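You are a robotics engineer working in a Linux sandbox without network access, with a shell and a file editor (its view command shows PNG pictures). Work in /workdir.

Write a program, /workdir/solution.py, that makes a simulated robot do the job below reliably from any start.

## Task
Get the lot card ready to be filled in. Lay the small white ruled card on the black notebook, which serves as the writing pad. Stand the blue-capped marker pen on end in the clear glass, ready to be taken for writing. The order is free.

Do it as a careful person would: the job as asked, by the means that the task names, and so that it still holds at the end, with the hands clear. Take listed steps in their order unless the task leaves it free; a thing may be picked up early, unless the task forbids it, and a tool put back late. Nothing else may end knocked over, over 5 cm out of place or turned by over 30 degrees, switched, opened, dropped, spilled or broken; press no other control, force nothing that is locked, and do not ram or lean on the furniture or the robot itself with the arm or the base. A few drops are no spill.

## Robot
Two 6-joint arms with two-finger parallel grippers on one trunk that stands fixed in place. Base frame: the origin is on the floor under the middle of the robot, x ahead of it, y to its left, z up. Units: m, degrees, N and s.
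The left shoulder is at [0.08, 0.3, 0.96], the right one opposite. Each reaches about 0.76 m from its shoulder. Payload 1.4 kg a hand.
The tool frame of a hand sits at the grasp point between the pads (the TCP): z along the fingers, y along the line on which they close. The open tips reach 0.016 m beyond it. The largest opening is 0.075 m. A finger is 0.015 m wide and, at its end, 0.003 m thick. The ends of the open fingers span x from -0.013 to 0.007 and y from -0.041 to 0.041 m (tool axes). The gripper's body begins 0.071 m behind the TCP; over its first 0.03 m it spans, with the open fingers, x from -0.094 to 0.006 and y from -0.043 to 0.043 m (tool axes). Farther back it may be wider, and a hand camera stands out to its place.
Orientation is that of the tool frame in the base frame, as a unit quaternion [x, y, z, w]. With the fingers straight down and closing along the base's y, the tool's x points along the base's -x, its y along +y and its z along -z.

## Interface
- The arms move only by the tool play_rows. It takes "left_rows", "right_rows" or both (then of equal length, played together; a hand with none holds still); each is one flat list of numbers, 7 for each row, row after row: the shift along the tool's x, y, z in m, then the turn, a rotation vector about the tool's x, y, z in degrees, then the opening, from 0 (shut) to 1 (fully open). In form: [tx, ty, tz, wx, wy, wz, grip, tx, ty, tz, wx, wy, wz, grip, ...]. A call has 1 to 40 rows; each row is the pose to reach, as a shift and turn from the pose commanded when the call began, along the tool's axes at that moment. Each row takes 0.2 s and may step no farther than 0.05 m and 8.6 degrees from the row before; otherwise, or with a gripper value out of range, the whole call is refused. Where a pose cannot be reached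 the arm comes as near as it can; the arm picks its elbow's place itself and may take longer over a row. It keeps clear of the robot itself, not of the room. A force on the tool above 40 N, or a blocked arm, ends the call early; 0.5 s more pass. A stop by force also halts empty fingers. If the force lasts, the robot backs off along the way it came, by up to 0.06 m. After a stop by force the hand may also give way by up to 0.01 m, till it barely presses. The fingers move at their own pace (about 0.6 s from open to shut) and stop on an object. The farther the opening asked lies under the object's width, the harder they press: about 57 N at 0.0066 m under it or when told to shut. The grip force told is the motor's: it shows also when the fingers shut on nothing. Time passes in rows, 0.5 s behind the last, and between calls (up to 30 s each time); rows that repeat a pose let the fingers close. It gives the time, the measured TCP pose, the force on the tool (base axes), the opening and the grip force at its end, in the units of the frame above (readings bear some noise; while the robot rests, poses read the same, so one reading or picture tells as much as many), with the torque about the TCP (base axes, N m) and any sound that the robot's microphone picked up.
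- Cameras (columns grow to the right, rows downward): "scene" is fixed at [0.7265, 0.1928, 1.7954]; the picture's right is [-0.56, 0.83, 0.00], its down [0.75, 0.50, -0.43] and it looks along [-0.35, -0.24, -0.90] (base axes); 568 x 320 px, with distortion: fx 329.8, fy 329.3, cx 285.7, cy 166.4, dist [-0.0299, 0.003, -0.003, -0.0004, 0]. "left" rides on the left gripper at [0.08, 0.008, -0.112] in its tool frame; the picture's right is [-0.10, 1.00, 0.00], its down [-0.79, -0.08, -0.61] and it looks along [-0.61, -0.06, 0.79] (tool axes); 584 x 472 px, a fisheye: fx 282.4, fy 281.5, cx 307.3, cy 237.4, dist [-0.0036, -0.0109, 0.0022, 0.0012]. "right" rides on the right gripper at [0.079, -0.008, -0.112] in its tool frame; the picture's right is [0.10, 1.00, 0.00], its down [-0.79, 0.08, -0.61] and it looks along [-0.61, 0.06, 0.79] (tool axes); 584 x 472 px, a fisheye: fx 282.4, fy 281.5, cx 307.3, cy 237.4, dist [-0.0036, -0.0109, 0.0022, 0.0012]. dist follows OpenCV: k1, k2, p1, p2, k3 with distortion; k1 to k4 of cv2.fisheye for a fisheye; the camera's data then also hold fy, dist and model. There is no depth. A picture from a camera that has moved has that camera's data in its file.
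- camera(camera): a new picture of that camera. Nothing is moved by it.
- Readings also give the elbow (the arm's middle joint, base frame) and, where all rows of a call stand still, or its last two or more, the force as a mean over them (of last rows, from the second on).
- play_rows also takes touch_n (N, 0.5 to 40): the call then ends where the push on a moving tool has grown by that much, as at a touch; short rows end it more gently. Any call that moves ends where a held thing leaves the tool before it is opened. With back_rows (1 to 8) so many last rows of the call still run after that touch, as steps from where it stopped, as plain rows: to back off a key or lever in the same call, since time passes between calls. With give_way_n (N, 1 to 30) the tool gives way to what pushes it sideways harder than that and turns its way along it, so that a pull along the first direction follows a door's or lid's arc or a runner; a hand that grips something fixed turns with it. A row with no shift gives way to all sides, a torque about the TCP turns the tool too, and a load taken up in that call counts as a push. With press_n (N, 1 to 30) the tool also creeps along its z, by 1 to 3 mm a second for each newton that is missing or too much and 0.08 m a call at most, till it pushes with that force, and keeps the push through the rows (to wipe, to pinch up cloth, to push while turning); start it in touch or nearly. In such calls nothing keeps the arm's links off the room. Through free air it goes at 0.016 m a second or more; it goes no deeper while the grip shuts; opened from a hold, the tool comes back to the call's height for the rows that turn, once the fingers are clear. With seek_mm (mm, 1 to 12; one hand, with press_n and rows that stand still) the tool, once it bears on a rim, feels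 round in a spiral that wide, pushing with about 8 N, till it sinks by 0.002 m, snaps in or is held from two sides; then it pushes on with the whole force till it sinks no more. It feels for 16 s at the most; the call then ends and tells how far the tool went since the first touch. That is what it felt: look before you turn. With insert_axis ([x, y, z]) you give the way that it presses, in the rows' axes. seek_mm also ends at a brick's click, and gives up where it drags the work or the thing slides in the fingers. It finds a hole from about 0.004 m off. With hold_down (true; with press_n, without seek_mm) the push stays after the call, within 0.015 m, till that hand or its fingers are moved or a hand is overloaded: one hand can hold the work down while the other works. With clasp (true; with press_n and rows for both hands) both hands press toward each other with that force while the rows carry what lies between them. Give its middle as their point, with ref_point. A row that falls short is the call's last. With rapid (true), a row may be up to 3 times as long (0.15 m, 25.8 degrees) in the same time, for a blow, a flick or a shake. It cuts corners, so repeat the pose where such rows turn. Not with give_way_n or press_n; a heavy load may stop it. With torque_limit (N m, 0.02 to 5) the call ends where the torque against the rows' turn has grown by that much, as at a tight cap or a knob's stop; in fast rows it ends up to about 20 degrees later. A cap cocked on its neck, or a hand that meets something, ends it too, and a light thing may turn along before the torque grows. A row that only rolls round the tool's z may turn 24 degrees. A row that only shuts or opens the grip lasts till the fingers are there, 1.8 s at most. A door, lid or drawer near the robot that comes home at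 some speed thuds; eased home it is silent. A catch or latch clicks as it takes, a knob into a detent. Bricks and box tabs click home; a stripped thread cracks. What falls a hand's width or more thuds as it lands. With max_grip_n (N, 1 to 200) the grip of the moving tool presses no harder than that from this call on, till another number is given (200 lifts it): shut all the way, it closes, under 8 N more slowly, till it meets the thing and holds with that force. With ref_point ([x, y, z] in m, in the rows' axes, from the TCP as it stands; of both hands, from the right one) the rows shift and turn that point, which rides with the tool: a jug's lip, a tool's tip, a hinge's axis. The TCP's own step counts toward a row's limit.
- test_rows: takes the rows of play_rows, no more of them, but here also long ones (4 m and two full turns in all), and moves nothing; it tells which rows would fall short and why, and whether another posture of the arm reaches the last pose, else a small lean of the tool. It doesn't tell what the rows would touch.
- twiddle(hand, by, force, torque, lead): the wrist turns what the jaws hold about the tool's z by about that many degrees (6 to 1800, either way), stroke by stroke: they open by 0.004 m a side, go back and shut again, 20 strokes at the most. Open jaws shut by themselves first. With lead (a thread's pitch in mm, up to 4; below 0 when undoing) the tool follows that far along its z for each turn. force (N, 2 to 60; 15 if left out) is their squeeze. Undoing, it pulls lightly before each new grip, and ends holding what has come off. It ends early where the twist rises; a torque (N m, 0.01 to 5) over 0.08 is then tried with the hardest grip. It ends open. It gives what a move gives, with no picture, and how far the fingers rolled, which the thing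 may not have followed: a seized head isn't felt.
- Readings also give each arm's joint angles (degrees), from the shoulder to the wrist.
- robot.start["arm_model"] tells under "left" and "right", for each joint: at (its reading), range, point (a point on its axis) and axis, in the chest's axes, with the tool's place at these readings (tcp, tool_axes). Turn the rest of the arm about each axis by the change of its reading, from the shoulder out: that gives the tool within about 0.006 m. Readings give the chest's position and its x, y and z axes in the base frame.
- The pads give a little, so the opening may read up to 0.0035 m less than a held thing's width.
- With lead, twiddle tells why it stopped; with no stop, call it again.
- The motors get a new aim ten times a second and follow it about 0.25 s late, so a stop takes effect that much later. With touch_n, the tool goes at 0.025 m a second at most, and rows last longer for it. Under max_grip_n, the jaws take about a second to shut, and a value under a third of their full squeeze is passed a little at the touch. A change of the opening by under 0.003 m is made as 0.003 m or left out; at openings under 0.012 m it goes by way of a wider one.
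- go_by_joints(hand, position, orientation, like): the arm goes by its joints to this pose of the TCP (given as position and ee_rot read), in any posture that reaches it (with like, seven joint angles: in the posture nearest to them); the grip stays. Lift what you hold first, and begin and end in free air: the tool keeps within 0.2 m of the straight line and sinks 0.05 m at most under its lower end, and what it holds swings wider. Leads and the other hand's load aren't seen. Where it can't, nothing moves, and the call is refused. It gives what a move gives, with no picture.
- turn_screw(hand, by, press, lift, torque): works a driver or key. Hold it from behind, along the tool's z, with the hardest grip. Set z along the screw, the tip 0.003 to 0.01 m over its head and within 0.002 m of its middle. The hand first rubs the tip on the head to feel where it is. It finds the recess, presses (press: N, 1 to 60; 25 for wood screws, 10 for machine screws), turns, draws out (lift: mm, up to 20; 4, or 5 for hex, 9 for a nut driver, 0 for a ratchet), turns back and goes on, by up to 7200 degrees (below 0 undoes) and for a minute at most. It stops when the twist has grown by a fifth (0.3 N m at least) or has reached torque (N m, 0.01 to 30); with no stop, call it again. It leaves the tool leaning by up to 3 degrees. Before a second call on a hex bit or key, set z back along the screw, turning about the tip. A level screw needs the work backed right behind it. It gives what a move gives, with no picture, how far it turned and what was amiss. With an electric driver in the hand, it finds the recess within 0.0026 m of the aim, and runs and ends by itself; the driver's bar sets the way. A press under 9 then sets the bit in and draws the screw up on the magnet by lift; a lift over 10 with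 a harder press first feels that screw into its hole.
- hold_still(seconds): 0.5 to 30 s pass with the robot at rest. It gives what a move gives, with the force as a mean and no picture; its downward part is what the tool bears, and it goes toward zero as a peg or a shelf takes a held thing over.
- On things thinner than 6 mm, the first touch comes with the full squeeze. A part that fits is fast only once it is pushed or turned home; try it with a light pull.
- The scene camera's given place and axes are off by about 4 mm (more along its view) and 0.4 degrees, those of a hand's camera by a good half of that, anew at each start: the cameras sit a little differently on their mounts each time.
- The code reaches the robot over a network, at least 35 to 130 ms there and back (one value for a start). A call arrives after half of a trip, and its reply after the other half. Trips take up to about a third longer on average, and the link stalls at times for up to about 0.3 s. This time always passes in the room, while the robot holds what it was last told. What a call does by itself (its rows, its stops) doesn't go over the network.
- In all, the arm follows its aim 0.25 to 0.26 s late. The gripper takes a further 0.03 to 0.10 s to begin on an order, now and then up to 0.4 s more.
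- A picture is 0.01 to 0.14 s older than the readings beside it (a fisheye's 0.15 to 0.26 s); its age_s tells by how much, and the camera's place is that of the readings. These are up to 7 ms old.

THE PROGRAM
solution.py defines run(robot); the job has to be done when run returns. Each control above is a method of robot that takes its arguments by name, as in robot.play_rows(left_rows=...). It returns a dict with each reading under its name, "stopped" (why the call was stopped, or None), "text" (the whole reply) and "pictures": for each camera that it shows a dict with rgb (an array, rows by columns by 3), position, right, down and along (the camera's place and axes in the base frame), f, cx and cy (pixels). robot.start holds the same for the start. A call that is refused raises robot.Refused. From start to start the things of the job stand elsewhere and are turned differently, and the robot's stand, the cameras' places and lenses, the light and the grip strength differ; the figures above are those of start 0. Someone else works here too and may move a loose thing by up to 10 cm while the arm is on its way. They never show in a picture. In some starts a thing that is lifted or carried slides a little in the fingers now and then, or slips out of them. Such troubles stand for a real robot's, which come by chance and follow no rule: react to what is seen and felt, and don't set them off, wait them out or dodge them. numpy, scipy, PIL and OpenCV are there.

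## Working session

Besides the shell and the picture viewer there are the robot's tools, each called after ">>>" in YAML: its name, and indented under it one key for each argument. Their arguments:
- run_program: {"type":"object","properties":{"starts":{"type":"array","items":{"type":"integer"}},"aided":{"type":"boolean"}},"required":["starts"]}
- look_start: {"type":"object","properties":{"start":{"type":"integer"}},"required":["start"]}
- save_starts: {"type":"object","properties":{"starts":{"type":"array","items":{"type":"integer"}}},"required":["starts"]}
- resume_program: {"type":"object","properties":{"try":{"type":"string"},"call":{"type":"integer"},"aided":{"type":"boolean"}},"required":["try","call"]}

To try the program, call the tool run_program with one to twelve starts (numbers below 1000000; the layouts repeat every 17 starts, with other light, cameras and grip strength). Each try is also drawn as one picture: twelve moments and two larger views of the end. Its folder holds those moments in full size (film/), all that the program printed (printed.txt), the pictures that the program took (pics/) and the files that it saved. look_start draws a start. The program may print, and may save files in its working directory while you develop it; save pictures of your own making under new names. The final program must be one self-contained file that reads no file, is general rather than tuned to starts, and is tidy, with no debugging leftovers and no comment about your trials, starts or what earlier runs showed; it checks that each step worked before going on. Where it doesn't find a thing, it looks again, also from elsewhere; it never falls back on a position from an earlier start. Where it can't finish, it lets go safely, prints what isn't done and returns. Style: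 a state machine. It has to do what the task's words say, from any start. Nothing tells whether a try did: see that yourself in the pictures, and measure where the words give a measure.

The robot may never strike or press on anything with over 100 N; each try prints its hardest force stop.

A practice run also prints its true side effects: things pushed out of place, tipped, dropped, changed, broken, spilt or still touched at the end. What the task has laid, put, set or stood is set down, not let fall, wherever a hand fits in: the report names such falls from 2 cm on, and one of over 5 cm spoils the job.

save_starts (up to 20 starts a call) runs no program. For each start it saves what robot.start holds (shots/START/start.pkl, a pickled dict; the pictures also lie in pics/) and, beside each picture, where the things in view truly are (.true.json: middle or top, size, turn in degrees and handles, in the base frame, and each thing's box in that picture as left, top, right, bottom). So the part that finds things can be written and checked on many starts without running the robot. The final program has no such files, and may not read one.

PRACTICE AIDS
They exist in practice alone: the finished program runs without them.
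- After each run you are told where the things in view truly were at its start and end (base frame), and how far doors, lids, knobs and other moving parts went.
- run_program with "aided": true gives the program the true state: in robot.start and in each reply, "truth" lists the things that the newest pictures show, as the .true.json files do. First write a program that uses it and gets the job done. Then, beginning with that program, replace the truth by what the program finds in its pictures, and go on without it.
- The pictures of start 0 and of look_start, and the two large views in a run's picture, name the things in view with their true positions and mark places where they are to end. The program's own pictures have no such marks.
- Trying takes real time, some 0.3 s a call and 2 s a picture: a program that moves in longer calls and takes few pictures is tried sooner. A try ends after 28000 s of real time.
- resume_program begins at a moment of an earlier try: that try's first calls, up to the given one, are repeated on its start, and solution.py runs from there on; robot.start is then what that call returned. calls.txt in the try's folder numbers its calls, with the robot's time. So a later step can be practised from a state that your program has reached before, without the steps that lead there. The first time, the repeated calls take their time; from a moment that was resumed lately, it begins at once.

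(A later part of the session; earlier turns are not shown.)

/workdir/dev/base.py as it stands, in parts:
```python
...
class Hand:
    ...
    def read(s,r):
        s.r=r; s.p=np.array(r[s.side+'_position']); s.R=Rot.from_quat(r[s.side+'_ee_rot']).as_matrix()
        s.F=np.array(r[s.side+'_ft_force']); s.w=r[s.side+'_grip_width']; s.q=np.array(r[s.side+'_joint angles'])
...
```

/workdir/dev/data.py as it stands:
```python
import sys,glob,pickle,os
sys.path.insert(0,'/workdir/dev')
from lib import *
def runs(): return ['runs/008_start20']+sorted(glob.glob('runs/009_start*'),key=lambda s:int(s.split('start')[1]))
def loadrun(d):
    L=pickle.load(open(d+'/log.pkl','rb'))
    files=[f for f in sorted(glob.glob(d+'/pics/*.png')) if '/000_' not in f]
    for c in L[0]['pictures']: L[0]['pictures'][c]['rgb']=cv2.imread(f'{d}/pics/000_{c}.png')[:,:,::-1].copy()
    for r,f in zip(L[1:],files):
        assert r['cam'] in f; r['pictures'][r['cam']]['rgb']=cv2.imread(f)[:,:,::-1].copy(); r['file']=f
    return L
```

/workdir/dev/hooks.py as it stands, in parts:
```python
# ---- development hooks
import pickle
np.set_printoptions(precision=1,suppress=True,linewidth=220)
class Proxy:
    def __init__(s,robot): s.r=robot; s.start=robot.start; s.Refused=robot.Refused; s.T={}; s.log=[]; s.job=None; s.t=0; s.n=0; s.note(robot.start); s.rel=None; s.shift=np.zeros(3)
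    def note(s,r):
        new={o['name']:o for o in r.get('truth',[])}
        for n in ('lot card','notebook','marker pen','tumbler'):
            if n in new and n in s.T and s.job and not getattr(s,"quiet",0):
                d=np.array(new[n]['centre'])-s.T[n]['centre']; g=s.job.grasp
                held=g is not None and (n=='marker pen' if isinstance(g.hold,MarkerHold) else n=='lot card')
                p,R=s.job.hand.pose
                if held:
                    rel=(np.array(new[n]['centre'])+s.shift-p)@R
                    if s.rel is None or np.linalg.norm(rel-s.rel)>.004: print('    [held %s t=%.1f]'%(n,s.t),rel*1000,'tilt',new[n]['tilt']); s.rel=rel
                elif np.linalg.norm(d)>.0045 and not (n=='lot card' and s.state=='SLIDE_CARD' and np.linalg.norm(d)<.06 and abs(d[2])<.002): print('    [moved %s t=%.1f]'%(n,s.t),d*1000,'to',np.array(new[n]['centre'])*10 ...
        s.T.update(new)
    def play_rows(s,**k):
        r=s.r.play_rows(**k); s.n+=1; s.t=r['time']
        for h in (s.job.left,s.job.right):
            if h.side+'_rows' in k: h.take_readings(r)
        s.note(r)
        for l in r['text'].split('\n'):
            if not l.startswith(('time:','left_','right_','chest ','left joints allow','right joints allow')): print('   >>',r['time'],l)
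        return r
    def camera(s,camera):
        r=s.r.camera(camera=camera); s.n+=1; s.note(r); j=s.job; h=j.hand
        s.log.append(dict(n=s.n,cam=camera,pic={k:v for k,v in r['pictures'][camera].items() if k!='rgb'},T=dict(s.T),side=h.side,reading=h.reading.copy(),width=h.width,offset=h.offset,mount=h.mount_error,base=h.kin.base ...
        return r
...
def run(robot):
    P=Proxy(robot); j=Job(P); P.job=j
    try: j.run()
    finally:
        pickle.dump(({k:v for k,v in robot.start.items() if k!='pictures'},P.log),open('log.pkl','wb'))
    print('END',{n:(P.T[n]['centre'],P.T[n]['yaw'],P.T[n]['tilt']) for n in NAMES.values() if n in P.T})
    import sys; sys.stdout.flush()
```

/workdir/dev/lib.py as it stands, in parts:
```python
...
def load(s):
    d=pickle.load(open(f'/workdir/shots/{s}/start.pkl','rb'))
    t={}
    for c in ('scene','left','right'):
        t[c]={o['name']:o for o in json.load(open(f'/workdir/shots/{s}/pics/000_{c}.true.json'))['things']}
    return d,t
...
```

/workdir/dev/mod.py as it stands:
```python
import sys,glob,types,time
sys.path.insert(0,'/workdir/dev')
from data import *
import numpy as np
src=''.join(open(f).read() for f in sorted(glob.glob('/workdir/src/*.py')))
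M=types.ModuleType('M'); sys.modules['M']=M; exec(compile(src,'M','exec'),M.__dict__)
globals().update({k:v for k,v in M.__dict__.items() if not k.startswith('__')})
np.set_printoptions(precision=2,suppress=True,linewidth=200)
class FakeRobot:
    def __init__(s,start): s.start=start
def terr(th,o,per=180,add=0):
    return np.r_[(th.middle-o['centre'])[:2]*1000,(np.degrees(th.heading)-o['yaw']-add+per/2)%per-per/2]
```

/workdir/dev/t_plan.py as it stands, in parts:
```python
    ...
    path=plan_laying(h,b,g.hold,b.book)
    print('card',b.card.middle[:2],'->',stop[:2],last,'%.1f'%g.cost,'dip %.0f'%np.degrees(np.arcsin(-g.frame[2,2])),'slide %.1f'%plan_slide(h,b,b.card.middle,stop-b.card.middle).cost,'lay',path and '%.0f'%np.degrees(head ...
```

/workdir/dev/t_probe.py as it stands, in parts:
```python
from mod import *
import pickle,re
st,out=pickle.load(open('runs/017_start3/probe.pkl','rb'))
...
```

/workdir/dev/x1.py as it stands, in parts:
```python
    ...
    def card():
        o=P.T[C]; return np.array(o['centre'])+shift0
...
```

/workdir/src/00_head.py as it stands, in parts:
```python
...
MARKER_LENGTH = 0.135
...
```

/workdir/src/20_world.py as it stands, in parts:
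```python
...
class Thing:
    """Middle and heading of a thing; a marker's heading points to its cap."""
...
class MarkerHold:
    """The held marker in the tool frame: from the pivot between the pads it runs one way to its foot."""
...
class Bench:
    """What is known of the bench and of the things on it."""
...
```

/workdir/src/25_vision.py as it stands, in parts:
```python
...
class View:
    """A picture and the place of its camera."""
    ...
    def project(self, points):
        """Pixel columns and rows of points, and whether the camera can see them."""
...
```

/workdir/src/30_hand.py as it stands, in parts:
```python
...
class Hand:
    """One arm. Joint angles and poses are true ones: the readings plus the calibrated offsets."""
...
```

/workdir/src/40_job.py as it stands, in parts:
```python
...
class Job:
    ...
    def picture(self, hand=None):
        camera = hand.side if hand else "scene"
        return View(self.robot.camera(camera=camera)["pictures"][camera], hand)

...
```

```bash
cd /workdir && sed -i "s/'slide %.1f'%plan_slide(h,b,b.card.middle,stop-b.card.middle).cost/'hd %.0f'%np.degrees(heading_of(g.frame[:,2])),pose_s(h,g.p,g.frame),'slide',[('%.1f'%x.cost,x.hold) for x in [plan_stroke(H,b,stop-b.card.middle) for H in (h,Hand(rob,'right'))]]/" dev/t_plan.py && python dev/t_plan.py | sed 's/np.float64//g; s/.*| //'
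```

```text
card [0.61 0.03] -> [0.46 0.06] True 1.4 dip 16 hd 15 [ 56  53 114 -36 155 -51] slide [('2.2', (0.7)), ('2.2', (0.7))] lay 40 0.2s
card [0.48 0.04] -> [0.46 0.02] True 2.2 dip 16 hd 10 [ 59  55 110 -37 154 -55] slide [('0.4', (0.7)), ('0.4', (0.7))] lay 50 0.3s
card [0.56 0.13] -> [0.47 0.08] True 1.2 dip 16 hd 15 [ 55  52 118 -40 155 -52] slide [('0.1', (0.7)), ('0.6', (0.7))] lay 0 0.2s
card [0.59 0.02] -> [ 0.47 -0.  ] True 1.2 dip 16 hd 10 [ 60  58 103 -30 155 -52] slide [('0.4', (0.7)), ('0.4', (0.7))] lay 50 0.2s
card [0.57 0.1 ] -> [0.46 0.2 ] True 1.3 dip 12 hd 25 [ 45  53 132 -63 157 -60] slide [('1.5', (0.7)), ('1.7', (0.7))] lay 35 0.2s
card [ 0.61 -0.05] -> [ 0.47 -0.02] True 1.8 dip 16 hd 10 [ 61  57 103 -30 155 -52] slide [('1.2', (0.7)), ('0.5', (0.7))] lay -10 0.2s
card [0.54 0.05] -> [ 0.47 -0.  ] True 1.2 dip 16 hd 10 [ 60  58 103 -30 155 -52] slide [('0.1', (0.7)), ('0.1', (0.7))] lay -20 0.3s
card [0.53 0.07] -> [0.46 0.02] True 2.2 dip 16 hd 10 [ 59  55 110 -37 154 -55] slide [('1.1', (0.7)), ('1.1', (0.7))] lay -15 0.3s
card [0.61 0.03] -> [ 0.51 -0.02] True 0.9 dip 8 hd 0 [ 55  65 105 -66 144 -79] slide [('1.3', (0.7)), ('1.3', (0.7))] lay 10 0.2s
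card [0.62 0.06] -> [0.47 0.12] True 1.1 dip 12 hd 20 [ 53  54 122 -51 159 -56] slide [('0.4', (0.7)), ('1.5', (0.7))] lay -10 0.2s
card [0.62 0.07] -> [0.47 0.1 ] True 1.2 dip 16 hd 15 [ 53  52 122 -46 153 -56] slide [('0.4', (0.7)), ('1.7', (0.7))] lay 60 0.2s
card [0.59 0.13] -> [0.47 0.18] True 1.1 dip 12 hd 25 [ 47  52 130 -57 159 -57] slide [('1.1', (0.7)), ('2.3', (0.7))] lay 0 0.2s
card [ 0.62 -0.04] -> [ 0.51 -0.06] True 0.3 dip 8 hd -5 [ 58  68  97 -62 142 -80] slide [('1.8', (0.7)), ('0.9', (0.7))] lay 45 0.2s
card [0.53 0.05] -> [0.47 0.06] True 1.8 dip 16 hd 15 [ 55  53 118 -41 155 -53] slide [('0.1', (0.7)), ('0.1', (0.7))] lay 40 0.3s
card [0.59 0.1 ] -> [0.51 0.1 ] True 0.4 dip 8 hd 15 [ 49  62 116 -70 153 -74] slide [('0.4', (0.7)), ('1.7', (0.7))] lay 30 0.2s
card [0.61 0.18] -> [0.47 0.12] True 1.4 dip 12 hd 20 [ 53  54 122 -51 159 -56] slide [('0.4', (0.7)), ('9.1', (0.3))] lay 60 0.2s
card [0.49 0.08] -> [0.46 0.08] True 2.2 dip 16 hd 15 [ 54  52 119 -42 154 -54] slide [('0.4', (0.7)), ('0.4', (0.7))] lay 20 0.3s
```

>>> run_program:
  starts: [0,3,5,12]
  aided: true

```text
start 0: the program ran to its end; ended at 680 s after 350 calls; force stops 0; side effects: tumbler was pushed out of place; picture: runs/018_start0/film.png
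truly, at the start (base frame, m): lot card middle [0.613, 0.03, 0.783], turned -113.0 degrees; notebook middle [0.554, 0.275, 0.788], turned -164.0 degrees; marker pen middle [0.516, -0.134, 0.791], turned -109.0 degrees; tumbler middle [0.481, -0.27, 0.828], turned 128.0 degrees; paper offcut middle [0.752, 0.273, 0.785], turned -90.0 degrees; paper offcut middle [0.763, 0.218, 0.787], turned -89.0 degrees; paper offcut middle [0.773, 0.28, 0.787], turned -90.0 degrees; paper offcut middle [0.77, 0.316, 0.809], turned -99.0 degrees; paper offcut middle [0.766, 0.329, 0.784], turned -90.0 degrees; long paper trimming middle [0.786, 0.26, 0.792], its own corners [[0.718, 0.316, 0.79], [0.75, 0.27, 0.796], [0.86, 0.21, 0.785], [0.729, 0.325, 0.789]], 100% lying open; paper offcut middle [0.784, 0.274, 0.789], turned -89.0 degrees; kitchen scale tare button middle [0.494, 0.685, 0.801], slid to -0.0 (shut 0.0, open 0.002); paper offcut middle [0.801, 0.237, 0.787], turned -90.0 degrees
truly, at the end (base frame, m): lot card middle [0.619, 0.017, 0.783], turned -114.0 degrees; notebook middle [0.554, 0.275, 0.788], turned -164.0 degrees; marker pen middle [0.452, -0.1, 0.791], turned -171.0 degrees; tumbler middle [0.494, -0.303, 0.828], turned 85.0 degrees; kitchen scale middle [0.58, 0.74, 0.791], turned -90.0 degrees; large carrier bag middle [0.575, -0.757, 0.782], its own corners [[0.455, -0.6, 0.782], [0.455, -0.92, 0.782], [0.695, -0.92, 0.782], [0.695, -0.6, 0.784]], 100% lying open
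truly, parts that move: kitchen scale tare button slides from 0 (shut) to 2 (open) mm: -0 at the start, -0 to -0 on the way, -0 at the end
t on the card
RECOVER t=530 call 284 c[-8  5] b[-6  4] m[-4  2] g[-11   4]
SURVEY t=533 call 286 c[-10   5] b[-6  4] m[-4  2] g[-11   4]
SLIDE_CARD t=539 call 288 c[-5  3] b[-6  4] m[-4  2] g[-11   4]
SLIDE_CARD: the fingertip is not on the card
RECOVER t=548 call 291 c[-9  5] b[-6  4] m[-4  2] g[-11   4]
SURVEY t=551 call 293 c[-9  5] b[-6  4] m[-4  2] g[-11   4]
SLIDE_CARD t=558 call 295 c[-4  3] b[-6  4] m[-4  2] g[-11   4]
SLIDE_CARD: the fingertip is not on the card
RECOVER t=567 call 298 c[-7  4] b[-6  4] m[-4  2] g[-11   4]
SURVEY t=570 call 300 c[-9  5] b[-6  4] m[-4  2] g[-11   4]
SLIDE_CARD t=576 call 302 c[-5  4] b[-6  4] m[-4  2] g[-11   4]
SLIDE_CARD: the fingertip is not on the card
RECOVER t=585 call 305 c[-7  5] b[-6  4] m[-4  2] g[-11   4]
SURVEY t=588 call 307 c[-9  5] b[-6  4] m[-4  2] g[-11   4]
SLIDE_CARD t=594 call 309 c[-5  3] b[-6  4] m[-4  2] g[-11   4]
    pressed: y 12 depth 221 tip 222 inside 36 c[-4  4]  left tilt 36 roll -101
    pressed: y 17 depth 191 tip 179 inside 26 c[-5  1]  left tilt 37 roll -101
    pressed: y 21 depth 173 tip 155 inside 20 c[-6  0]  left tilt 37 roll -100
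    pressed: y 24 depth 163 tip 142 inside 16 c[-6  1]  left tilt 37 roll -100
    pressed: y 25 depth 157 tip 134 inside 14 c[-6  1]  left tilt 37 roll -99
SLIDE_CARD t=614 call 322 c[-6  1] b[-6  4] m[-4  2] g[-11   4]
SLIDE_CARD: the fingertip is not on the card
RECOVER t=623 call 325 c[-9  3] b[-6  4] m[-4  2] g[-11   4]
SURVEY t=626 call 327 c[-9  3] b[-6  4] m[-4  2] g[-11   4]
SLIDE_CARD t=631 call 329 c[-4  4] b[-6  4] m[-4  2] g[-11   4]
SLIDE_CARD: the fingertip is not on the card
RECOVER t=639 call 332 c[-8  6] b[-6  4] m[-4  2] g[-11   4]
SURVEY t=642 call 334 c[-9  6] b[-6  4] m[-4  2] g[-11   4]
SLIDE_CARD t=648 call 336 c[-4  3] b[-6  4] m[-4  2] g[-11   4]
SLIDE_CARD: the fingertip is not on the card
RECOVER t=655 call 339 c[-8  5] b[-6  4] m[-4  2] g[-11   4]
SURVEY t=658 call 341 c[-8  5] b[-6  4] m[-4  2] g[-11   4]
SLIDE_CARD t=664 call 343 c[-5  3] b[-6  4] m[-4  2] g[-11   4]
SLIDE_CARD: the fingertip is not on the card
RECOVER t=672 call 346 c[-8  4] b[-6  4] m[-4  2] g[-11   4]
SURVEY t=674 call 348 c[-8  4] b[-6  4] m[-4  2] g[-11   4]
Not done: the marker does not stand in the glass.
Not done: the card does not lie on the notebook.
END {'lot card': ([0.619, 0.017, 0.783], -114.0, 0), 'notebook': ([0.554, 0.275, 0.788], -164.0, 0), 'marker pen': ([0.452, -0.1, 0.791], -171.0, 0), 'tumbler': ([0.494, -0.303, 0.828], 85.0, 0)}

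start 3: the program ran to its end; ended at 442 s after 217 calls; force stops 0; side effects: none; picture: runs/018_start3/film.png
truly, at the start (base frame, m): lot card middle [0.588, 0.018, 0.783], turned 21.0 degrees; notebook middle [0.57, 0.29, 0.788], turned 174.0 degrees; marker pen middle [0.635, -0.192, 0.791], turned -78.0 degrees; tumbler middle [0.559, -0.382, 0.828], turned -100.0 degrees; paper offcut middle [0.763, 0.318, 0.787], turned -89.0 degrees; paper offcut middle [0.752, 0.373, 0.785], turned -90.0 degrees; paper offcut middle [0.773, 0.38, 0.787], turned -90.0 degrees; long paper trimming middle [0.786, 0.36, 0.792], its own corners [[0.718, 0.416, 0.79], [0.75, 0.37, 0.796], [0.86, 0.31, 0.785], [0.729, 0.425, 0.789]], 100% lying open; paper offcut middle [0.77, 0.416, 0.809], turned -99.0 degrees; paper offcut middle [0.796, 0.295, 0.785], turned -86.0 degrees; large carrier bag middle [0.575, -0.657, 0.782], its own corners [[0.455, -0.5, 0.782], [0.455, -0.82, 0.782], [0.695, -0.82, 0.782], [0.695, -0.5, 0.784]], 100% lying open; paper offcut middle [0.801, 0.337, 0.787], turned -90.0 degrees; paper offcut middle [0.784, 0.374, 0.789], turned -89.0 degrees; paper offcut middle [0.766, 0.429, 0.784], turned -90.0 degrees
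truly, at the end (base frame, m): lot card middle [0.565, 0.292, 0.796], turned 61.0 degrees; notebook middle [0.569, 0.289, 0.788], turned 174.0 degrees; marker pen middle [0.561, -0.371, 0.853], turned -118.0 degrees; tumbler middle [0.565, -0.36, 0.828], turned -108.0 degrees; large carrier bag middle [0.575, -0.657, 0.782], its own corners [[0.455, -0.5, 0.782], [0.455, -0.82, 0.782], [0.695, -0.82, 0.782], [0.695, -0.5, 0.784]], 100% lying open; kitchen scale middle [0.58, 0.84, 0.791], turned -90.0 degrees
truly, parts that move: kitchen scale tare button slides from 0 (shut) to 2 (open) mm: -0 at the start, -0 to -0 on the way, -0 at the end
l 148 c[-13  -6] b[ -7 -13] m- g[-6 -8]
    standing 1 1.00
SLIDE_CARD t=296 call 150 c[-6 -9] b[ -7 -12] m- g[-6 -8]
SLIDE_CARD: the fingertip is not on the card
RECOVER t=305 call 153 c[-11  -7] b[ -7 -12] m- g[-6 -8]
SURVEY t=308 call 155 c[-11  -7] b[ -7 -12] m- g[-6 -8]
    standing 1 1.00
SLIDE_CARD t=314 call 157 c[-6 -9] b[ -7 -13] m- g[-6 -8]
SLIDE_CARD: the fingertip is not on the card
RECOVER t=323 call 160 c[-12  -6] b[ -7 -13] m- g[-6 -8]
SURVEY t=326 call 162 c[-12  -6] b[ -7 -13] m- g[-6 -8]
    standing 1 1.00
SLIDE_CARD t=332 call 164 c[-5 -8] b[ -7 -13] m- g[-6 -8]
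SLIDE_CARD: the fingertip is not on the card
RECOVER t=341 call 167 c[-14  -5] b[ -7 -13] m- g[-6 -8]
SURVEY t=344 call 169 c[-15  -4] b[ -7 -13] m- g[-6 -8]
    standing 1 1.00
SLIDE_CARD t=350 call 171 c[-5 -8] b[ -7 -13] m- g[-6 -8]
SLIDE_CARD: the fingertip is not on the card
RECOVER t=359 call 174 c[-17  -2] b[ -7 -13] m- g[-6 -8]
SURVEY t=362 call 176 c[-18  -2] b[ -7 -13] m- g[-6 -8]
    standing 1 1.00
SLIDE_CARD t=369 call 178 c[-6 -8] b[ -7 -13] m- g[-6 -8]
    pressed: y -27 depth 222 tip 210 inside 26 c[  3 -15]  left tilt 36 roll -102
    pressed: y -23 depth 172 tip 156 inside 25 c[ -4 -13]  left tilt 38 roll -99
    pressed: y -23 depth 122 tip 95 inside 22 c[ -6 -11]  left tilt 38 roll -96
    pressed: y -22 depth 80 tip 43 inside 19 c[-8 -8]  left tilt 38 roll -92
    pressed: y -20 depth 56 tip 11 inside 16 c[-9 -7]  left tilt 37 roll -90
SLIDE_CARD t=390 call 191 c[-9 -6] b[ -7 -13] m- g[-6 -8]
    pressed: y -24 depth 63 tip 58 inside 34 c[-5 -8]  left tilt 16 roll 85
    pressed: y -42 depth 51 tip 44 inside 34 c[-7 -9]  left tilt 18 roll 89
    pressed: y -43 depth 34 tip 25 inside 33 c[-8 -8]  left tilt 19 roll 90
TAKE_CARD t=406 call 200 c[-9 -8] b[ -7 -13] m- g[-6 -8]
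    [moved lot card t=418.6] [ 2.  0. 17.] to [479. -35. 800.] 25.0 15 tcp dist 74
    [held lot card t=422.5] [-12.   -4.9  57.4] tilt 20
    hold mid [-13.2   0.   57.7] moved 3.4
LAY_CARD t=422 call 208 c[-55 -16] b[ -7 -13] m- g[-6 -8]
    [held lot card t=426.8] [-9.3 -1.6 57.4] tilt 25
    hold mid [-11.6   0.   55.1] moved 3.1
    [moved lot card t=435.6] [ -5.  -1. -29.] to [565. 292. 796.] 61.0 0 tcp dist 102
SURVEY t=437 call 215 c[ -94 -337] b[ -6 -11] m- g[-6 -8]
    standing 1 1.00
END {'lot card': ([0.565, 0.292, 0.796], 61.0, 0), 'notebook': ([0.569, 0.289, 0.788], 174.0, 0), 'marker pen': ([0.561, -0.371, 0.853], -118.0, 122), 'tumbler': ([0.565, -0.36, 0.828], -108.0, 0)}

start 5: the program ran to its end; ended at 290 s after 173 calls; force stops 0; side effects: none; picture: runs/018_start5/film.png
truly, at the start (base frame, m): lot card middle [0.611, -0.053, 0.783], turned 146.0 degrees; notebook middle [0.548, 0.281, 0.788], turned -23.0 degrees; marker pen middle [0.527, -0.145, 0.791], turned -175.0 degrees; tumbler middle [0.631, -0.337, 0.828], turned -127.0 degrees; paper offcut middle [0.752, 0.273, 0.785], turned -90.0 degrees; paper offcut middle [0.763, 0.218, 0.787], turned -89.0 degrees; paper offcut middle [0.773, 0.28, 0.787], turned -90.0 degrees; paper offcut middle [0.77, 0.316, 0.809], turned -99.0 degrees; paper offcut middle [0.766, 0.329, 0.784], turned -90.0 degrees; long paper trimming middle [0.786, 0.26, 0.792], its own corners [[0.718, 0.316, 0.79], [0.75, 0.27, 0.796], [0.86, 0.21, 0.785], [0.729, 0.325, 0.789]], 100% lying open; paper offcut middle [0.784, 0.274, 0.789], turned -89.0 degrees; kitchen scale tare button middle [0.494, 0.685, 0.801], slid to -0.0 (shut 0.0, open 0.002); paper offcut middle [0.801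, 0.237, 0.787], turned -90.0 degrees; paper offcut middle [0.796, 0.195, 0.785], turned -86.0 degrees
truly, at the end (base frame, m): lot card middle [0.55, 0.284, 0.796], turned -158.0 degrees; notebook middle [0.548, 0.281, 0.788], turned -23.0 degrees; marker pen middle [0.527, -0.145, 0.791], turned -175.0 degrees; tumbler middle [0.631, -0.337, 0.828], turned -127.0 degrees; kitchen scale tare button middle [0.494, 0.685, 0.801], slid to -0.0 (shut 0.0, open 0.002); kitchen scale middle [0.58, 0.74, 0.791], turned -90.0 degrees; large carrier bag middle [0.575, -0.757, 0.782], its own corners [[0.455, -0.6, 0.782], [0.455, -0.92, 0.782], [0.695, -0.92, 0.782], [0.695, -0.6, 0.784]], 100% lying open
truly, parts that move: kitchen scale tare button slides from 0 (shut) to 2 (open) mm: -0 at the start, -0 to -0 on the way, -0 at the end
nding 1 0.00
TAKE_MARKER t=168 call 104 c[ 2 -5] b[ 3 -5] m[ 2 -6] g[-9  0]
TAKE_MARKER: the marker is not under the hand
RECOVER t=172 call 108 c[ 2 -5] b[ 3 -5] m[ 3 -5] g[-9  0]
SURVEY t=172 call 108 c[ 2 -5] b[ 3 -5] m[ 3 -5] g[-9  0]
INSPECT_GLASS t=176 call 110 c[ 2 -5] b[ 3 -5] m[ 3 -6] g[ 0 -6]
    standing 1 0.00
TAKE_MARKER t=180 call 112 c[ 2 -5] b[ 3 -5] m[ 3 -6] g[-9 -1]
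TAKE_MARKER: the marker is not under the hand
RECOVER t=187 call 118 c[ 2 -5] b[ 3 -5] m[ 4 -4] g[-9 -1]
SURVEY t=187 call 118 c[ 2 -5] b[ 3 -5] m[ 4 -4] g[-9 -1]
INSPECT_GLASS t=191 call 120 c[ 2 -5] b[ 3 -5] m[ 3 -6] g[ 0 -6]
    standing 1 0.00
TAKE_MARKER t=194 call 122 c[ 2 -5] b[ 3 -5] m[ 3 -6] g[-9  0]
TAKE_MARKER: the marker is not under the hand
RECOVER t=200 call 127 c[ 2 -5] b[ 3 -5] m[ 4 -4] g[-9  0]
SURVEY t=200 call 127 c[ 2 -5] b[ 3 -5] m[ 4 -4] g[-9  0]
SLIDE_CARD t=204 call 129 c[ 2 -5] b[ 3 -5] m[ 2 -6] g[ 0 -6]
SLIDE_CARD: the fingertip is not on the card
RECOVER t=212 call 132 c[ 1 -4] b[ 3 -5] m[ 2 -6] g[ 0 -6]
SURVEY t=215 call 134 c[ 1 -4] b[ 3 -5] m[ 2 -6] g[ 0 -6]
SLIDE_CARD t=221 call 136 c[ 3 -5] b[ 3 -5] m[ 2 -6] g[ 0 -6]
    pressed: y -60 depth 171 tip 172 inside 38 c[ 3 -5]  left tilt 35 roll -86
    pressed: y -57 depth 135 tip 119 inside 30 c[ 1 -9]  left tilt 36 roll -84
    pressed: y -50 depth 92 tip 58 inside 23 c[ 2 -9]  left tilt 37 roll -81
    pressed: y -46 depth 67 tip 20 inside 17 c[  2 -10]  left tilt 37 roll -78
SLIDE_CARD t=239 call 147 c[  2 -10] b[ 3 -5] m[ 2 -6] g[ 0 -6]
    pressed: y -43 depth 68 tip 69 inside 34 c[ 1 -6]  left tilt 14 roll 85
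    pressed: y -44 depth 51 tip 43 inside 30 c[ 0 -6]  left tilt 17 roll 88
    pressed: y -43 depth 36 tip 23 inside 29 c[ 0 -7]  left tilt 17 roll 89
TAKE_CARD t=255 call 156 c[ 0 -6] b[ 3 -5] m[ 2 -6] g[ 0 -6]
    [moved lot card t=268.3] [ 6.  1. 25.] to [485. -36. 808.] 145.0 20 tcp dist 69
    [held lot card t=272.2] [-12.9   1.7  57.7] tilt 20
    hold mid [-11.3   0.   59.8] moved 1.3
LAY_CARD t=272 call 165 c[-50  -8] b[ 3 -5] m[ 2 -6] g[ 0 -6]
    hold mid [-11.3   0.   62.8] moved 3.0
    [moved lot card t=283.8] [  0.   0. -34.] to [550. 284. 796.] -158.0 0 tcp dist 100
SURVEY t=286 call 171 c[ -68 -326] b[ 3 -5] m[ 2 -6] g[ 0 -6]
Not done: the marker does not stand in the glass.
END {'lot card': ([0.55, 0.284, 0.796], -158.0, 0), 'notebook': ([0.548, 0.281, 0.788], -23.0, 0), 'marker pen': ([0.527, -0.145, 0.791], -175.0, 0), 'tumbler': ([0.631, -0.337, 0.828], -127.0, 0)}

start 12: the program ran to its end; ended at 541 s after 279 calls; force stops 0; side effects: none; picture: runs/018_start12/film.png
truly, at the start (base frame, m): lot card middle [0.624, -0.043, 0.783], turned -52.0 degrees; notebook middle [0.634, 0.215, 0.788], turned 104.0 degrees; marker pen middle [0.639, -0.217, 0.791], turned -167.0 degrees; tumbler middle [0.687, -0.338, 0.828], turned -14.0 degrees; paper offcut middle [0.802, 0.323, 0.785], turned -90.0 degrees; paper offcut middle [0.813, 0.268, 0.787], turned -89.0 degrees; paper offcut middle [0.823, 0.33, 0.787], turned -90.0 degrees; paper offcut middle [0.82, 0.366, 0.809], turned -99.0 degrees; paper offcut middle [0.816, 0.379, 0.784], turned -90.0 degrees; long paper trimming middle [0.836, 0.31, 0.792], its own corners [[0.768, 0.366, 0.79], [0.8, 0.32, 0.796], [0.91, 0.26, 0.785], [0.779, 0.375, 0.789]],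 100% lying open
truly, at the end (base frame, m): lot card middle [0.639, 0.22, 0.796], turned -15.0 degrees; notebook middle [0.633, 0.214, 0.788], turned 104.0 degrees; marker pen middle [0.637, -0.218, 0.791], turned -167.0 degrees; tumbler middle [0.687, -0.338, 0.828], turned -14.0 degrees; kitchen scale tare button middle [0.544, 0.735, 0.801], slid to -0.0 (shut 0.0, open 0.002); large carrier bag middle [0.625, -0.707, 0.782], its own corners [[0.505, -0.55, 0.782], [0.505, -0.87, 0.782], [0.745, -0.87, 0.782], [0.745, -0.55, 0.784]], 100% lying open; kitchen scale middle [0.63, 0.79, 0.791], turned -90.0 degrees
truly, parts that move: kitchen scale tare button slides from 0 (shut) to 2 (open) mm: -0 at the start, -0 to -0 on the way, -0 at the end
1]
    pressed: y -45 depth 159 tip 162 inside 16 c[ 5 -1]  left tilt 35 roll -101
    pressed: y -52 depth 121 tip 109 inside 29 c[ 3 -4]  left tilt 37 roll -98
    pressed: y -54 depth 85 tip 51 inside 20 c[ 2 -2]  left tilt 37 roll -95
    pressed: y -56 depth 59 tip 12 inside 13 c[ 2 -2]  left tilt 37 roll -92
SLIDE_CARD t=426 call 218 c[ 1 -1] b[6 0] m[ 6 -3] g[ 3 -1]
SLIDE_CARD: the fingertip is not on the card
RECOVER t=435 call 221 c[-2  1] b[6 0] m[ 6 -3] g[ 3 -1]
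SURVEY t=438 call 223 c[-2  1] b[6 0] m[ 6 -3] g[ 3 -1]
SLIDE_CARD t=443 call 225 c[ 5 -1] b[6 0] m[ 6 -3] g[ 3 -1]
    pressed: y -64 depth 67 tip 83 inside 36 c[ 4 -4]  left tilt 35 roll 86
    pressed: y -65 depth 39 tip 41 inside 32 c[ 2 -4]  left tilt 37 roll 89
    pressed: y -63 depth 24 tip 18 inside 27 c[ 2 -4]  left tilt 37 roll 89
TAKE_CARD t=458 call 234 c[ 1 -3] b[6 0] m[ 6 -3] g[ 3 -1]
    [moved lot card t=472.6] [1. 0. 8.] to [516. -60. 791.] -49.0 8 tcp dist 50
    [held lot card t=476.6] [-12.    0.1  48.1] tilt 20
    hold mid [-11.9   0.   48.7] moved 2.6
LAY_CARD t=477 call 243 c[-42   0] b[6 0] m[ 6 -3] g[ 3 -1]
    hold mid [-9.   0.  53.2] moved 5.3
    [moved lot card t=489.2] [ -8.   8. -31.] to [631. 232. 796.] -15.0 0 tcp dist 84
SURVEY t=491 call 250 c[-113 -294] b[7 2] m[ 6 -3] g[ 3 -1]
CENTRE_CARD t=495 call 252 c[6 0] b[6 1] m[ 6 -3] g[ 3 -1]
CENTRE_CARD: the fingertip is not on the card
RECOVER t=502 call 255 c[4 0] b[6 1] m[ 6 -3] g[ 3 -1]
SURVEY t=505 call 257 c[ 4 -1] b[6 1] m[ 6 -3] g[ 3 -1]
CENTRE_CARD t=509 call 259 c[ 6 -1] b[6 1] m[ 6 -3] g[ 3 -1]
CENTRE_CARD: the fingertip is not on the card
RECOVER t=515 call 262 c[ 4 -1] b[6 1] m[ 6 -3] g[ 3 -1]
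SURVEY t=518 call 264 c[ 4 -1] b[6 1] m[ 6 -3] g[ 3 -1]
CENTRE_CARD t=522 call 266 c[ 6 -1] b[6 1] m[ 6 -3] g[ 3 -1]
    pressed: y 231 depth 139 tip 144 inside 35 c[ 3 -2]  left tilt 22 roll 85
    [moved lot card t=530.5] [ 2. -7.  0.] to [639. 226. 796.] -15.0 0 tcp dist 23
    pressed: y 221 depth 141 tip 145 inside 36 c[ 4 -5]  left tilt 22 roll 87
    pressed: y 218 depth 141 tip 145 inside 36 c[ 3 -6]  left tilt 23 roll 88
    pressed: y 215 depth 140 tip 142 inside 34 c[ 3 -6]  left tilt 23 roll 89
SURVEY t=537 call 277 c[ 2 -5] b[6 1] m[ 6 -3] g[ 3 -1]
Not done: the marker does not stand in the glass.
END {'lot card': ([0.639, 0.22, 0.796], -15.0, 0), 'notebook': ([0.633, 0.214, 0.788], 104.0, 0), 'marker pen': ([0.637, -0.218, 0.791], -167.0, 0), 'tumbler': ([0.687, -0.338, 0.828], -14.0, 0)}
```

```bash
cd /workdir && python - <<'EOF'
s=open('dev/hooks.py').read()
s=s.replace("class Proxy:","import builtins\nLOGF=open('log.txt','w')\ndef print(*a): builtins.print(*a,file=LOGF,flush=True)\nclass Proxy:",1)
s=s.replace("    import sys; sys.stdout.flush()","""    from collections import Counter as C
    L=open('log.txt').read().split('\\n'); bad=C(l[:70] for l in L if re.match(r'[A-Z_]+: |Not done|   >>',l))
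    builtins.print('; '.join('%dx %s'%(n,l) for l,n in bad.most_common(7)))""").replace("import pickle","import pickle,re",1)
open('dev/hooks.py','w').write(s)
EOF
for s in 0 3; do echo == $s; grep -v "^RECOVER\|^SURVEY\|standing 1" runs/018_start$s/printed.txt | cut -c1-150 | sed -n 4,42p; done
```

```text
== 0
CALIBRATE t=34 call 17 c[-5  3] b[-6  4] m[-4  3] g[-5  0]
    shift [-4.6  3.3  2.5]
INSPECT_GLASS t=56 call 28 c[-5  3] b[-6  4] m[-4  2] g[-5  0]
TAKE_MARKER t=60 call 30 c[-5  3] b[-6  4] m[-4  2] g[-13   2]
    [moved marker pen t=74.9] [ 52. -18.   0.] to [ 568. -152.  791.] -107.0 0 tcp dist 53
TAKE_MARKER: the fingers missed the marker
INSPECT_GLASS t=86 call 43 c[-5  3] b[-6  4] m[-3  2] g[-13   2]
    standing 2 0.00
TAKE_MARKER t=93 call 47 c[-5  3] b[-6  4] m[-3  2] g[-12   2]
    [held marker pen t=113.4] [-32.8   0.7  30.4] tilt 0
    hold mid [-33.1  -0.   45.9] ang -42 cap moved 36.3
STAND_MARKER t=113 call 58 c[-5  3] b[-6  4] m- g[-12   2]
    [held marker pen t=117.5] [-34.9  -1.8  27. ] tilt 72
    hold mid [-24.8  -0.   52. ] ang -30 cap moved 24.5
    glass stays True ['0.03/0.08', '0.27/0.28']
    hold mid [-26.2  -0.   51.1] ang -32 cap moved 4.1
    glass stays True ['0.36/0.36', '0.29/0.29']
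    [moved tumbler t=124.9] [ 4. -5.  0.] to [ 485. -275.  828.] 128.0 0 tcp dist 117
    [moved tumbler t=126.5] [  4. -10.   0.] to [ 489. -285.  828.] 131.0 0 tcp dist 99
    glass stays False ['0.66/0.66', '0.35/0.35']
    [held marker pen t=138.6] [-37.6   3.   26.8] tilt 10
    hold mid [-23.8  -0.   50.2] ang -30 cap moved 4.5
    glass stays True ['0.39/0.39', '0.46/0.46']
    [held marker pen t=145.8] [-33.4   2.5  27.3] tilt 61
    [moved tumbler t=147.8] [3. 9. 0.] to [ 499. -285.  828.] 130.0 0 tcp dist 116
    [moved tumbler t=149.4] [4. 9. 0.] to [ 503. -276.  828.] 128.0 0 tcp dist 99
    glass stays False ['0.71/0.71', '0.45/0.45']
    [held marker pen t=161.3] [-36.9   0.2  27.9] tilt 10
    hold mid [-39.8  -0.   77.9] ang -30 cap moved 32.0
    glass stays True ['0.31/0.31', '0.55/0.55']
    [held marker pen t=175.8] [-33.2   2.4  27.6] tilt 59
    hold mid [-39.8  -0.   77.9] ang -30 cap moved 0.0
    glass stays True ['0.38/0.38', '0.44/0.44']
    glass stays False ['0.57/0.57', '0.68/0.68']
    [held marker pen t=193.4] [-36.9   0.9  27.9] tilt 10
    hold mid [-39.8  -0.   77.9] ang -30 cap moved 0.0
    glass stays True ['0.32/0.32', '0.66/0.66']
    [held marker pen t=205.4] [-36.5  -3.4  25.9] tilt 60
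    glass stays False ['0.56/0.56', '0.43/0.43']
== 3
    shift [-6.  -8.7  4.3]
INSPECT_GLASS t=49 call 25 c[-6 -9] b[ -7 -13] m[-4 -6] g[-6 -7]
TAKE_MARKER t=53 call 27 c[-6 -9] b[ -7 -13] m[-4 -6] g[-12 -10]
    [moved marker pen t=62.3] [-14.  81.   0.] to [ 621. -111.  791.] -78.0 0 tcp dist 56
TAKE_MARKER: the fingers missed the marker
INSPECT_GLASS t=74 call 37 c[-6 -9] b[ -7 -13] m[-4 -6] g[-4 -7]
TAKE_MARKER t=78 call 39 c[-6 -9] b[ -7 -13] m[-4 -6] g[-10  -9]
    [held marker pen t=94.1] [-45.5  -0.1  34.3] tilt 4
    hold mid [-42.3  -0.   33.7] ang -63 cap moved 4.0
STAND_MARKER t=94 call 49 c[-6 -9] b[ -7 -13] m- g[-10  -9]
    [held marker pen t=98.4] [-47.    0.5  39.5] tilt 87
    hold mid [-21.9  -0.   25.3] ang -59 cap moved 23.2
    glass stays True ['0.04/0.13', '0.55/0.55']
    hold mid [-18.4  -0.   23.2] ang -59 cap moved 4.0
    glass stays True ['0.03/0.10', '0.66/0.66']
    [held marker pen t=113.0] [-52.5   0.1  34. ] tilt 26
    [held marker pen t=118.6] [-46.2   0.8  39.3] tilt 87
    hold mid [-18.   -0.   23.8] ang -57 cap moved 3.1
    glass stays True ['0.03/0.11', '0.68/0.68']
    [held marker pen t=131.3] [-52.5  -0.3  33.8] tilt 26
    [held marker pen t=136.8] [-46.6  -0.5  38.8] tilt 85
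    hold mid [-12.4  -0.   21.4] ang -53 cap moved 8.5
    glass stays True ['0.02/0.09', '0.70/0.70']
    hold mid [3.1 0.  8.8] ang -43 cap moved 23.6
    glass stays True ['0.02/0.14', '0.70/0.70']
    [moved tumbler t=140.9] [-3.  9.  0.] to [ 556. -373.  828.] -98.0 0 tcp dist 147
    hold mid [16.1  0.  -6.4] ang -41 cap moved 20.1
    glass stays False ['0.04/0.11', '0.49/0.49']
    [held marker pen t=146.3] [-51.4   0.5  35. ] tilt 27
    [moved tumbler t=146.3] [ 9. 13.  0.] to [ 565. -360.  828.] -108.0 0 tcp dist 169
STAND_MARKER: the marker could not be brought into the glass
    [held marker pen t=151.1] [-45.7  -0.3  33.5] tilt 6
    [held marker pen t=156.0] [-45.    5.8  33.5] tilt 0
INSPECT_GLASS t=164 call 87 c[-6 -9] b[ -7 -13] m[-4 -6] g[-6 -6]
TAKE_MARKER t=168 call 89 c[-6 -9] b[ -7 -13] m[-4 -6] g[-10  -8]
    [held marker pen t=181.0] [-36.2  -0.7  29.1] tilt 6
    hold mid [-32.2  -0.   27.1] ang -65 cap moved 12.0
STAND_MARKER t=181 call 97 c[-6 -9] b[ -7 -13] m- g[-10  -8]
    [held marker pen t=185.5] [-37.5   0.6  33.8] tilt 84
```

```bash
cd /workdir && cat > dev/logs.py <<'EOF'
from mod import *
import pickle,json,os
from PIL import Image,ImageDraw
def mkbench(e):
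    d=pickle.loads(e['bench']); return Bench(**{k:(Thing(**v) if isinstance(v,dict) else v) for k,v in d.items()})
class Run:
    def __init__(s,name):
        s.name=name; s.dir='/workdir/runs/'+name; s.start,s.log=pickle.load(open(s.dir+'/log.pkl','rb'))
        fs=sorted(glob.glob(s.dir+'/pics/*.png'),key=lambda f:int(os.path.basename(f).split('_')[0])); fs=[f for f in fs if not os.path.basename(f).startswith('000')]
        assert len(fs)==len(s.log),(len(fs),len(s.log))
        s.shift=np.zeros(3)
        for e,f in zip(s.log,fs): e['file']=f; e['run']=s
        cal=[k for k,e in enumerate(s.log) if e['state']=='CALIBRATE']
        e=s.log[cal[-1]+1] if cal and cal[-1]+1<len(s.log) else None
        if e and 'lot card' in s.log[cal[-1]]['T'] and mkbench(e).card: s.shift=mkbench(e).card.middle-s.log[cal[-1]]['T']['lot card']['centre']
    def hand(s,e):
        h=Hand(FakeRobot(s.start),e['side']); h.reading=e['reading']; h.width=e['width']; h.offset=e['offset']; h.mount_error=e['mount']; h.kin.base=e['base']; return h
    def view(s,e):
        pic=dict(e['pic'],rgb=np.array(Image.open(e['file']).convert('RGB')))
        return View(pic,None if e['cam']=='scene' else s.hand(e))
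def runs(*pats):
    return [Run(os.path.basename(d)) for p in pats for d in sorted(glob.glob('/workdir/runs/'+p)) if os.path.exists(d+'/log.pkl')]
def draw(view,items,label='',crop=None):
    im=Image.fromarray(view.picture['rgb']); d=ImageDraw.Draw(im)
    for pts,col in items:
        u,v,seen=view.project(np.array(pts))
        for a,b,c in zip(u,v,seen):
            if np.isfinite(a): d.ellipse([a-1.5,b-1.5,a+1.5,b+1.5],fill=col if c else None,outline=col)
    if crop: im=im.crop(crop)
    ImageDraw.Draw(im).text((3,3),label,fill=(255,255,0)); return im
def sheet(ims,cols,w=400,out='/workdir/v/a.png'):
    ims=[i.resize((w,int(w*i.height/i.width))) for i in ims]; h=max(i.height for i in ims)
    S=Image.new('RGB',(cols*w,h*((len(ims)+cols-1)//cols)))
    for k,i in enumerate(ims): S.paste(i,(k%cols*w,k//cols*h))
    S.save(out)
EOF
cat > dev/t_hold.py <<'EOF'
from logs import *
ims=[]
for r in runs('018_start0','018_start3'):
    n=0
    for e in r.log:
        if e['hold'] and 'way' in e['hold'] and e['cam']!='scene' and n<6:
            n+=1; v=r.view(e); h=r.hand(e); H=MarkerHold(**e['hold']); p,R=h.pose
            pts=p+(H.foot-np.outer(np.linspace(0,MARKER_LENGTH,10),H.way))@R.T
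            ims.append(draw(v,[(pts,(0,255,0)),([e['T']['marker pen']['centre']+r.shift],(255,0,0))],r.name[4:]+' %d'%e['n']))
            if n==1: print(e['T']['marker pen'])
sheet(ims,4,400)
EOF
python dev/t_hold.py
```

```text
{'name': 'marker pen', 'centre': [0.57, -0.151, 0.849], 'size': [0.135, 0.02, 0.018], 'yaw': -106.0, 'tilt': 0, 'foot_top_z': [0.839, 0.858]}
{'name': 'marker pen', 'centre': [0.622, -0.111, 0.85], 'size': [0.135, 0.02, 0.018], 'yaw': -77.0, 'tilt': 4, 'foot_top_z': [0.84, 0.86]}
```

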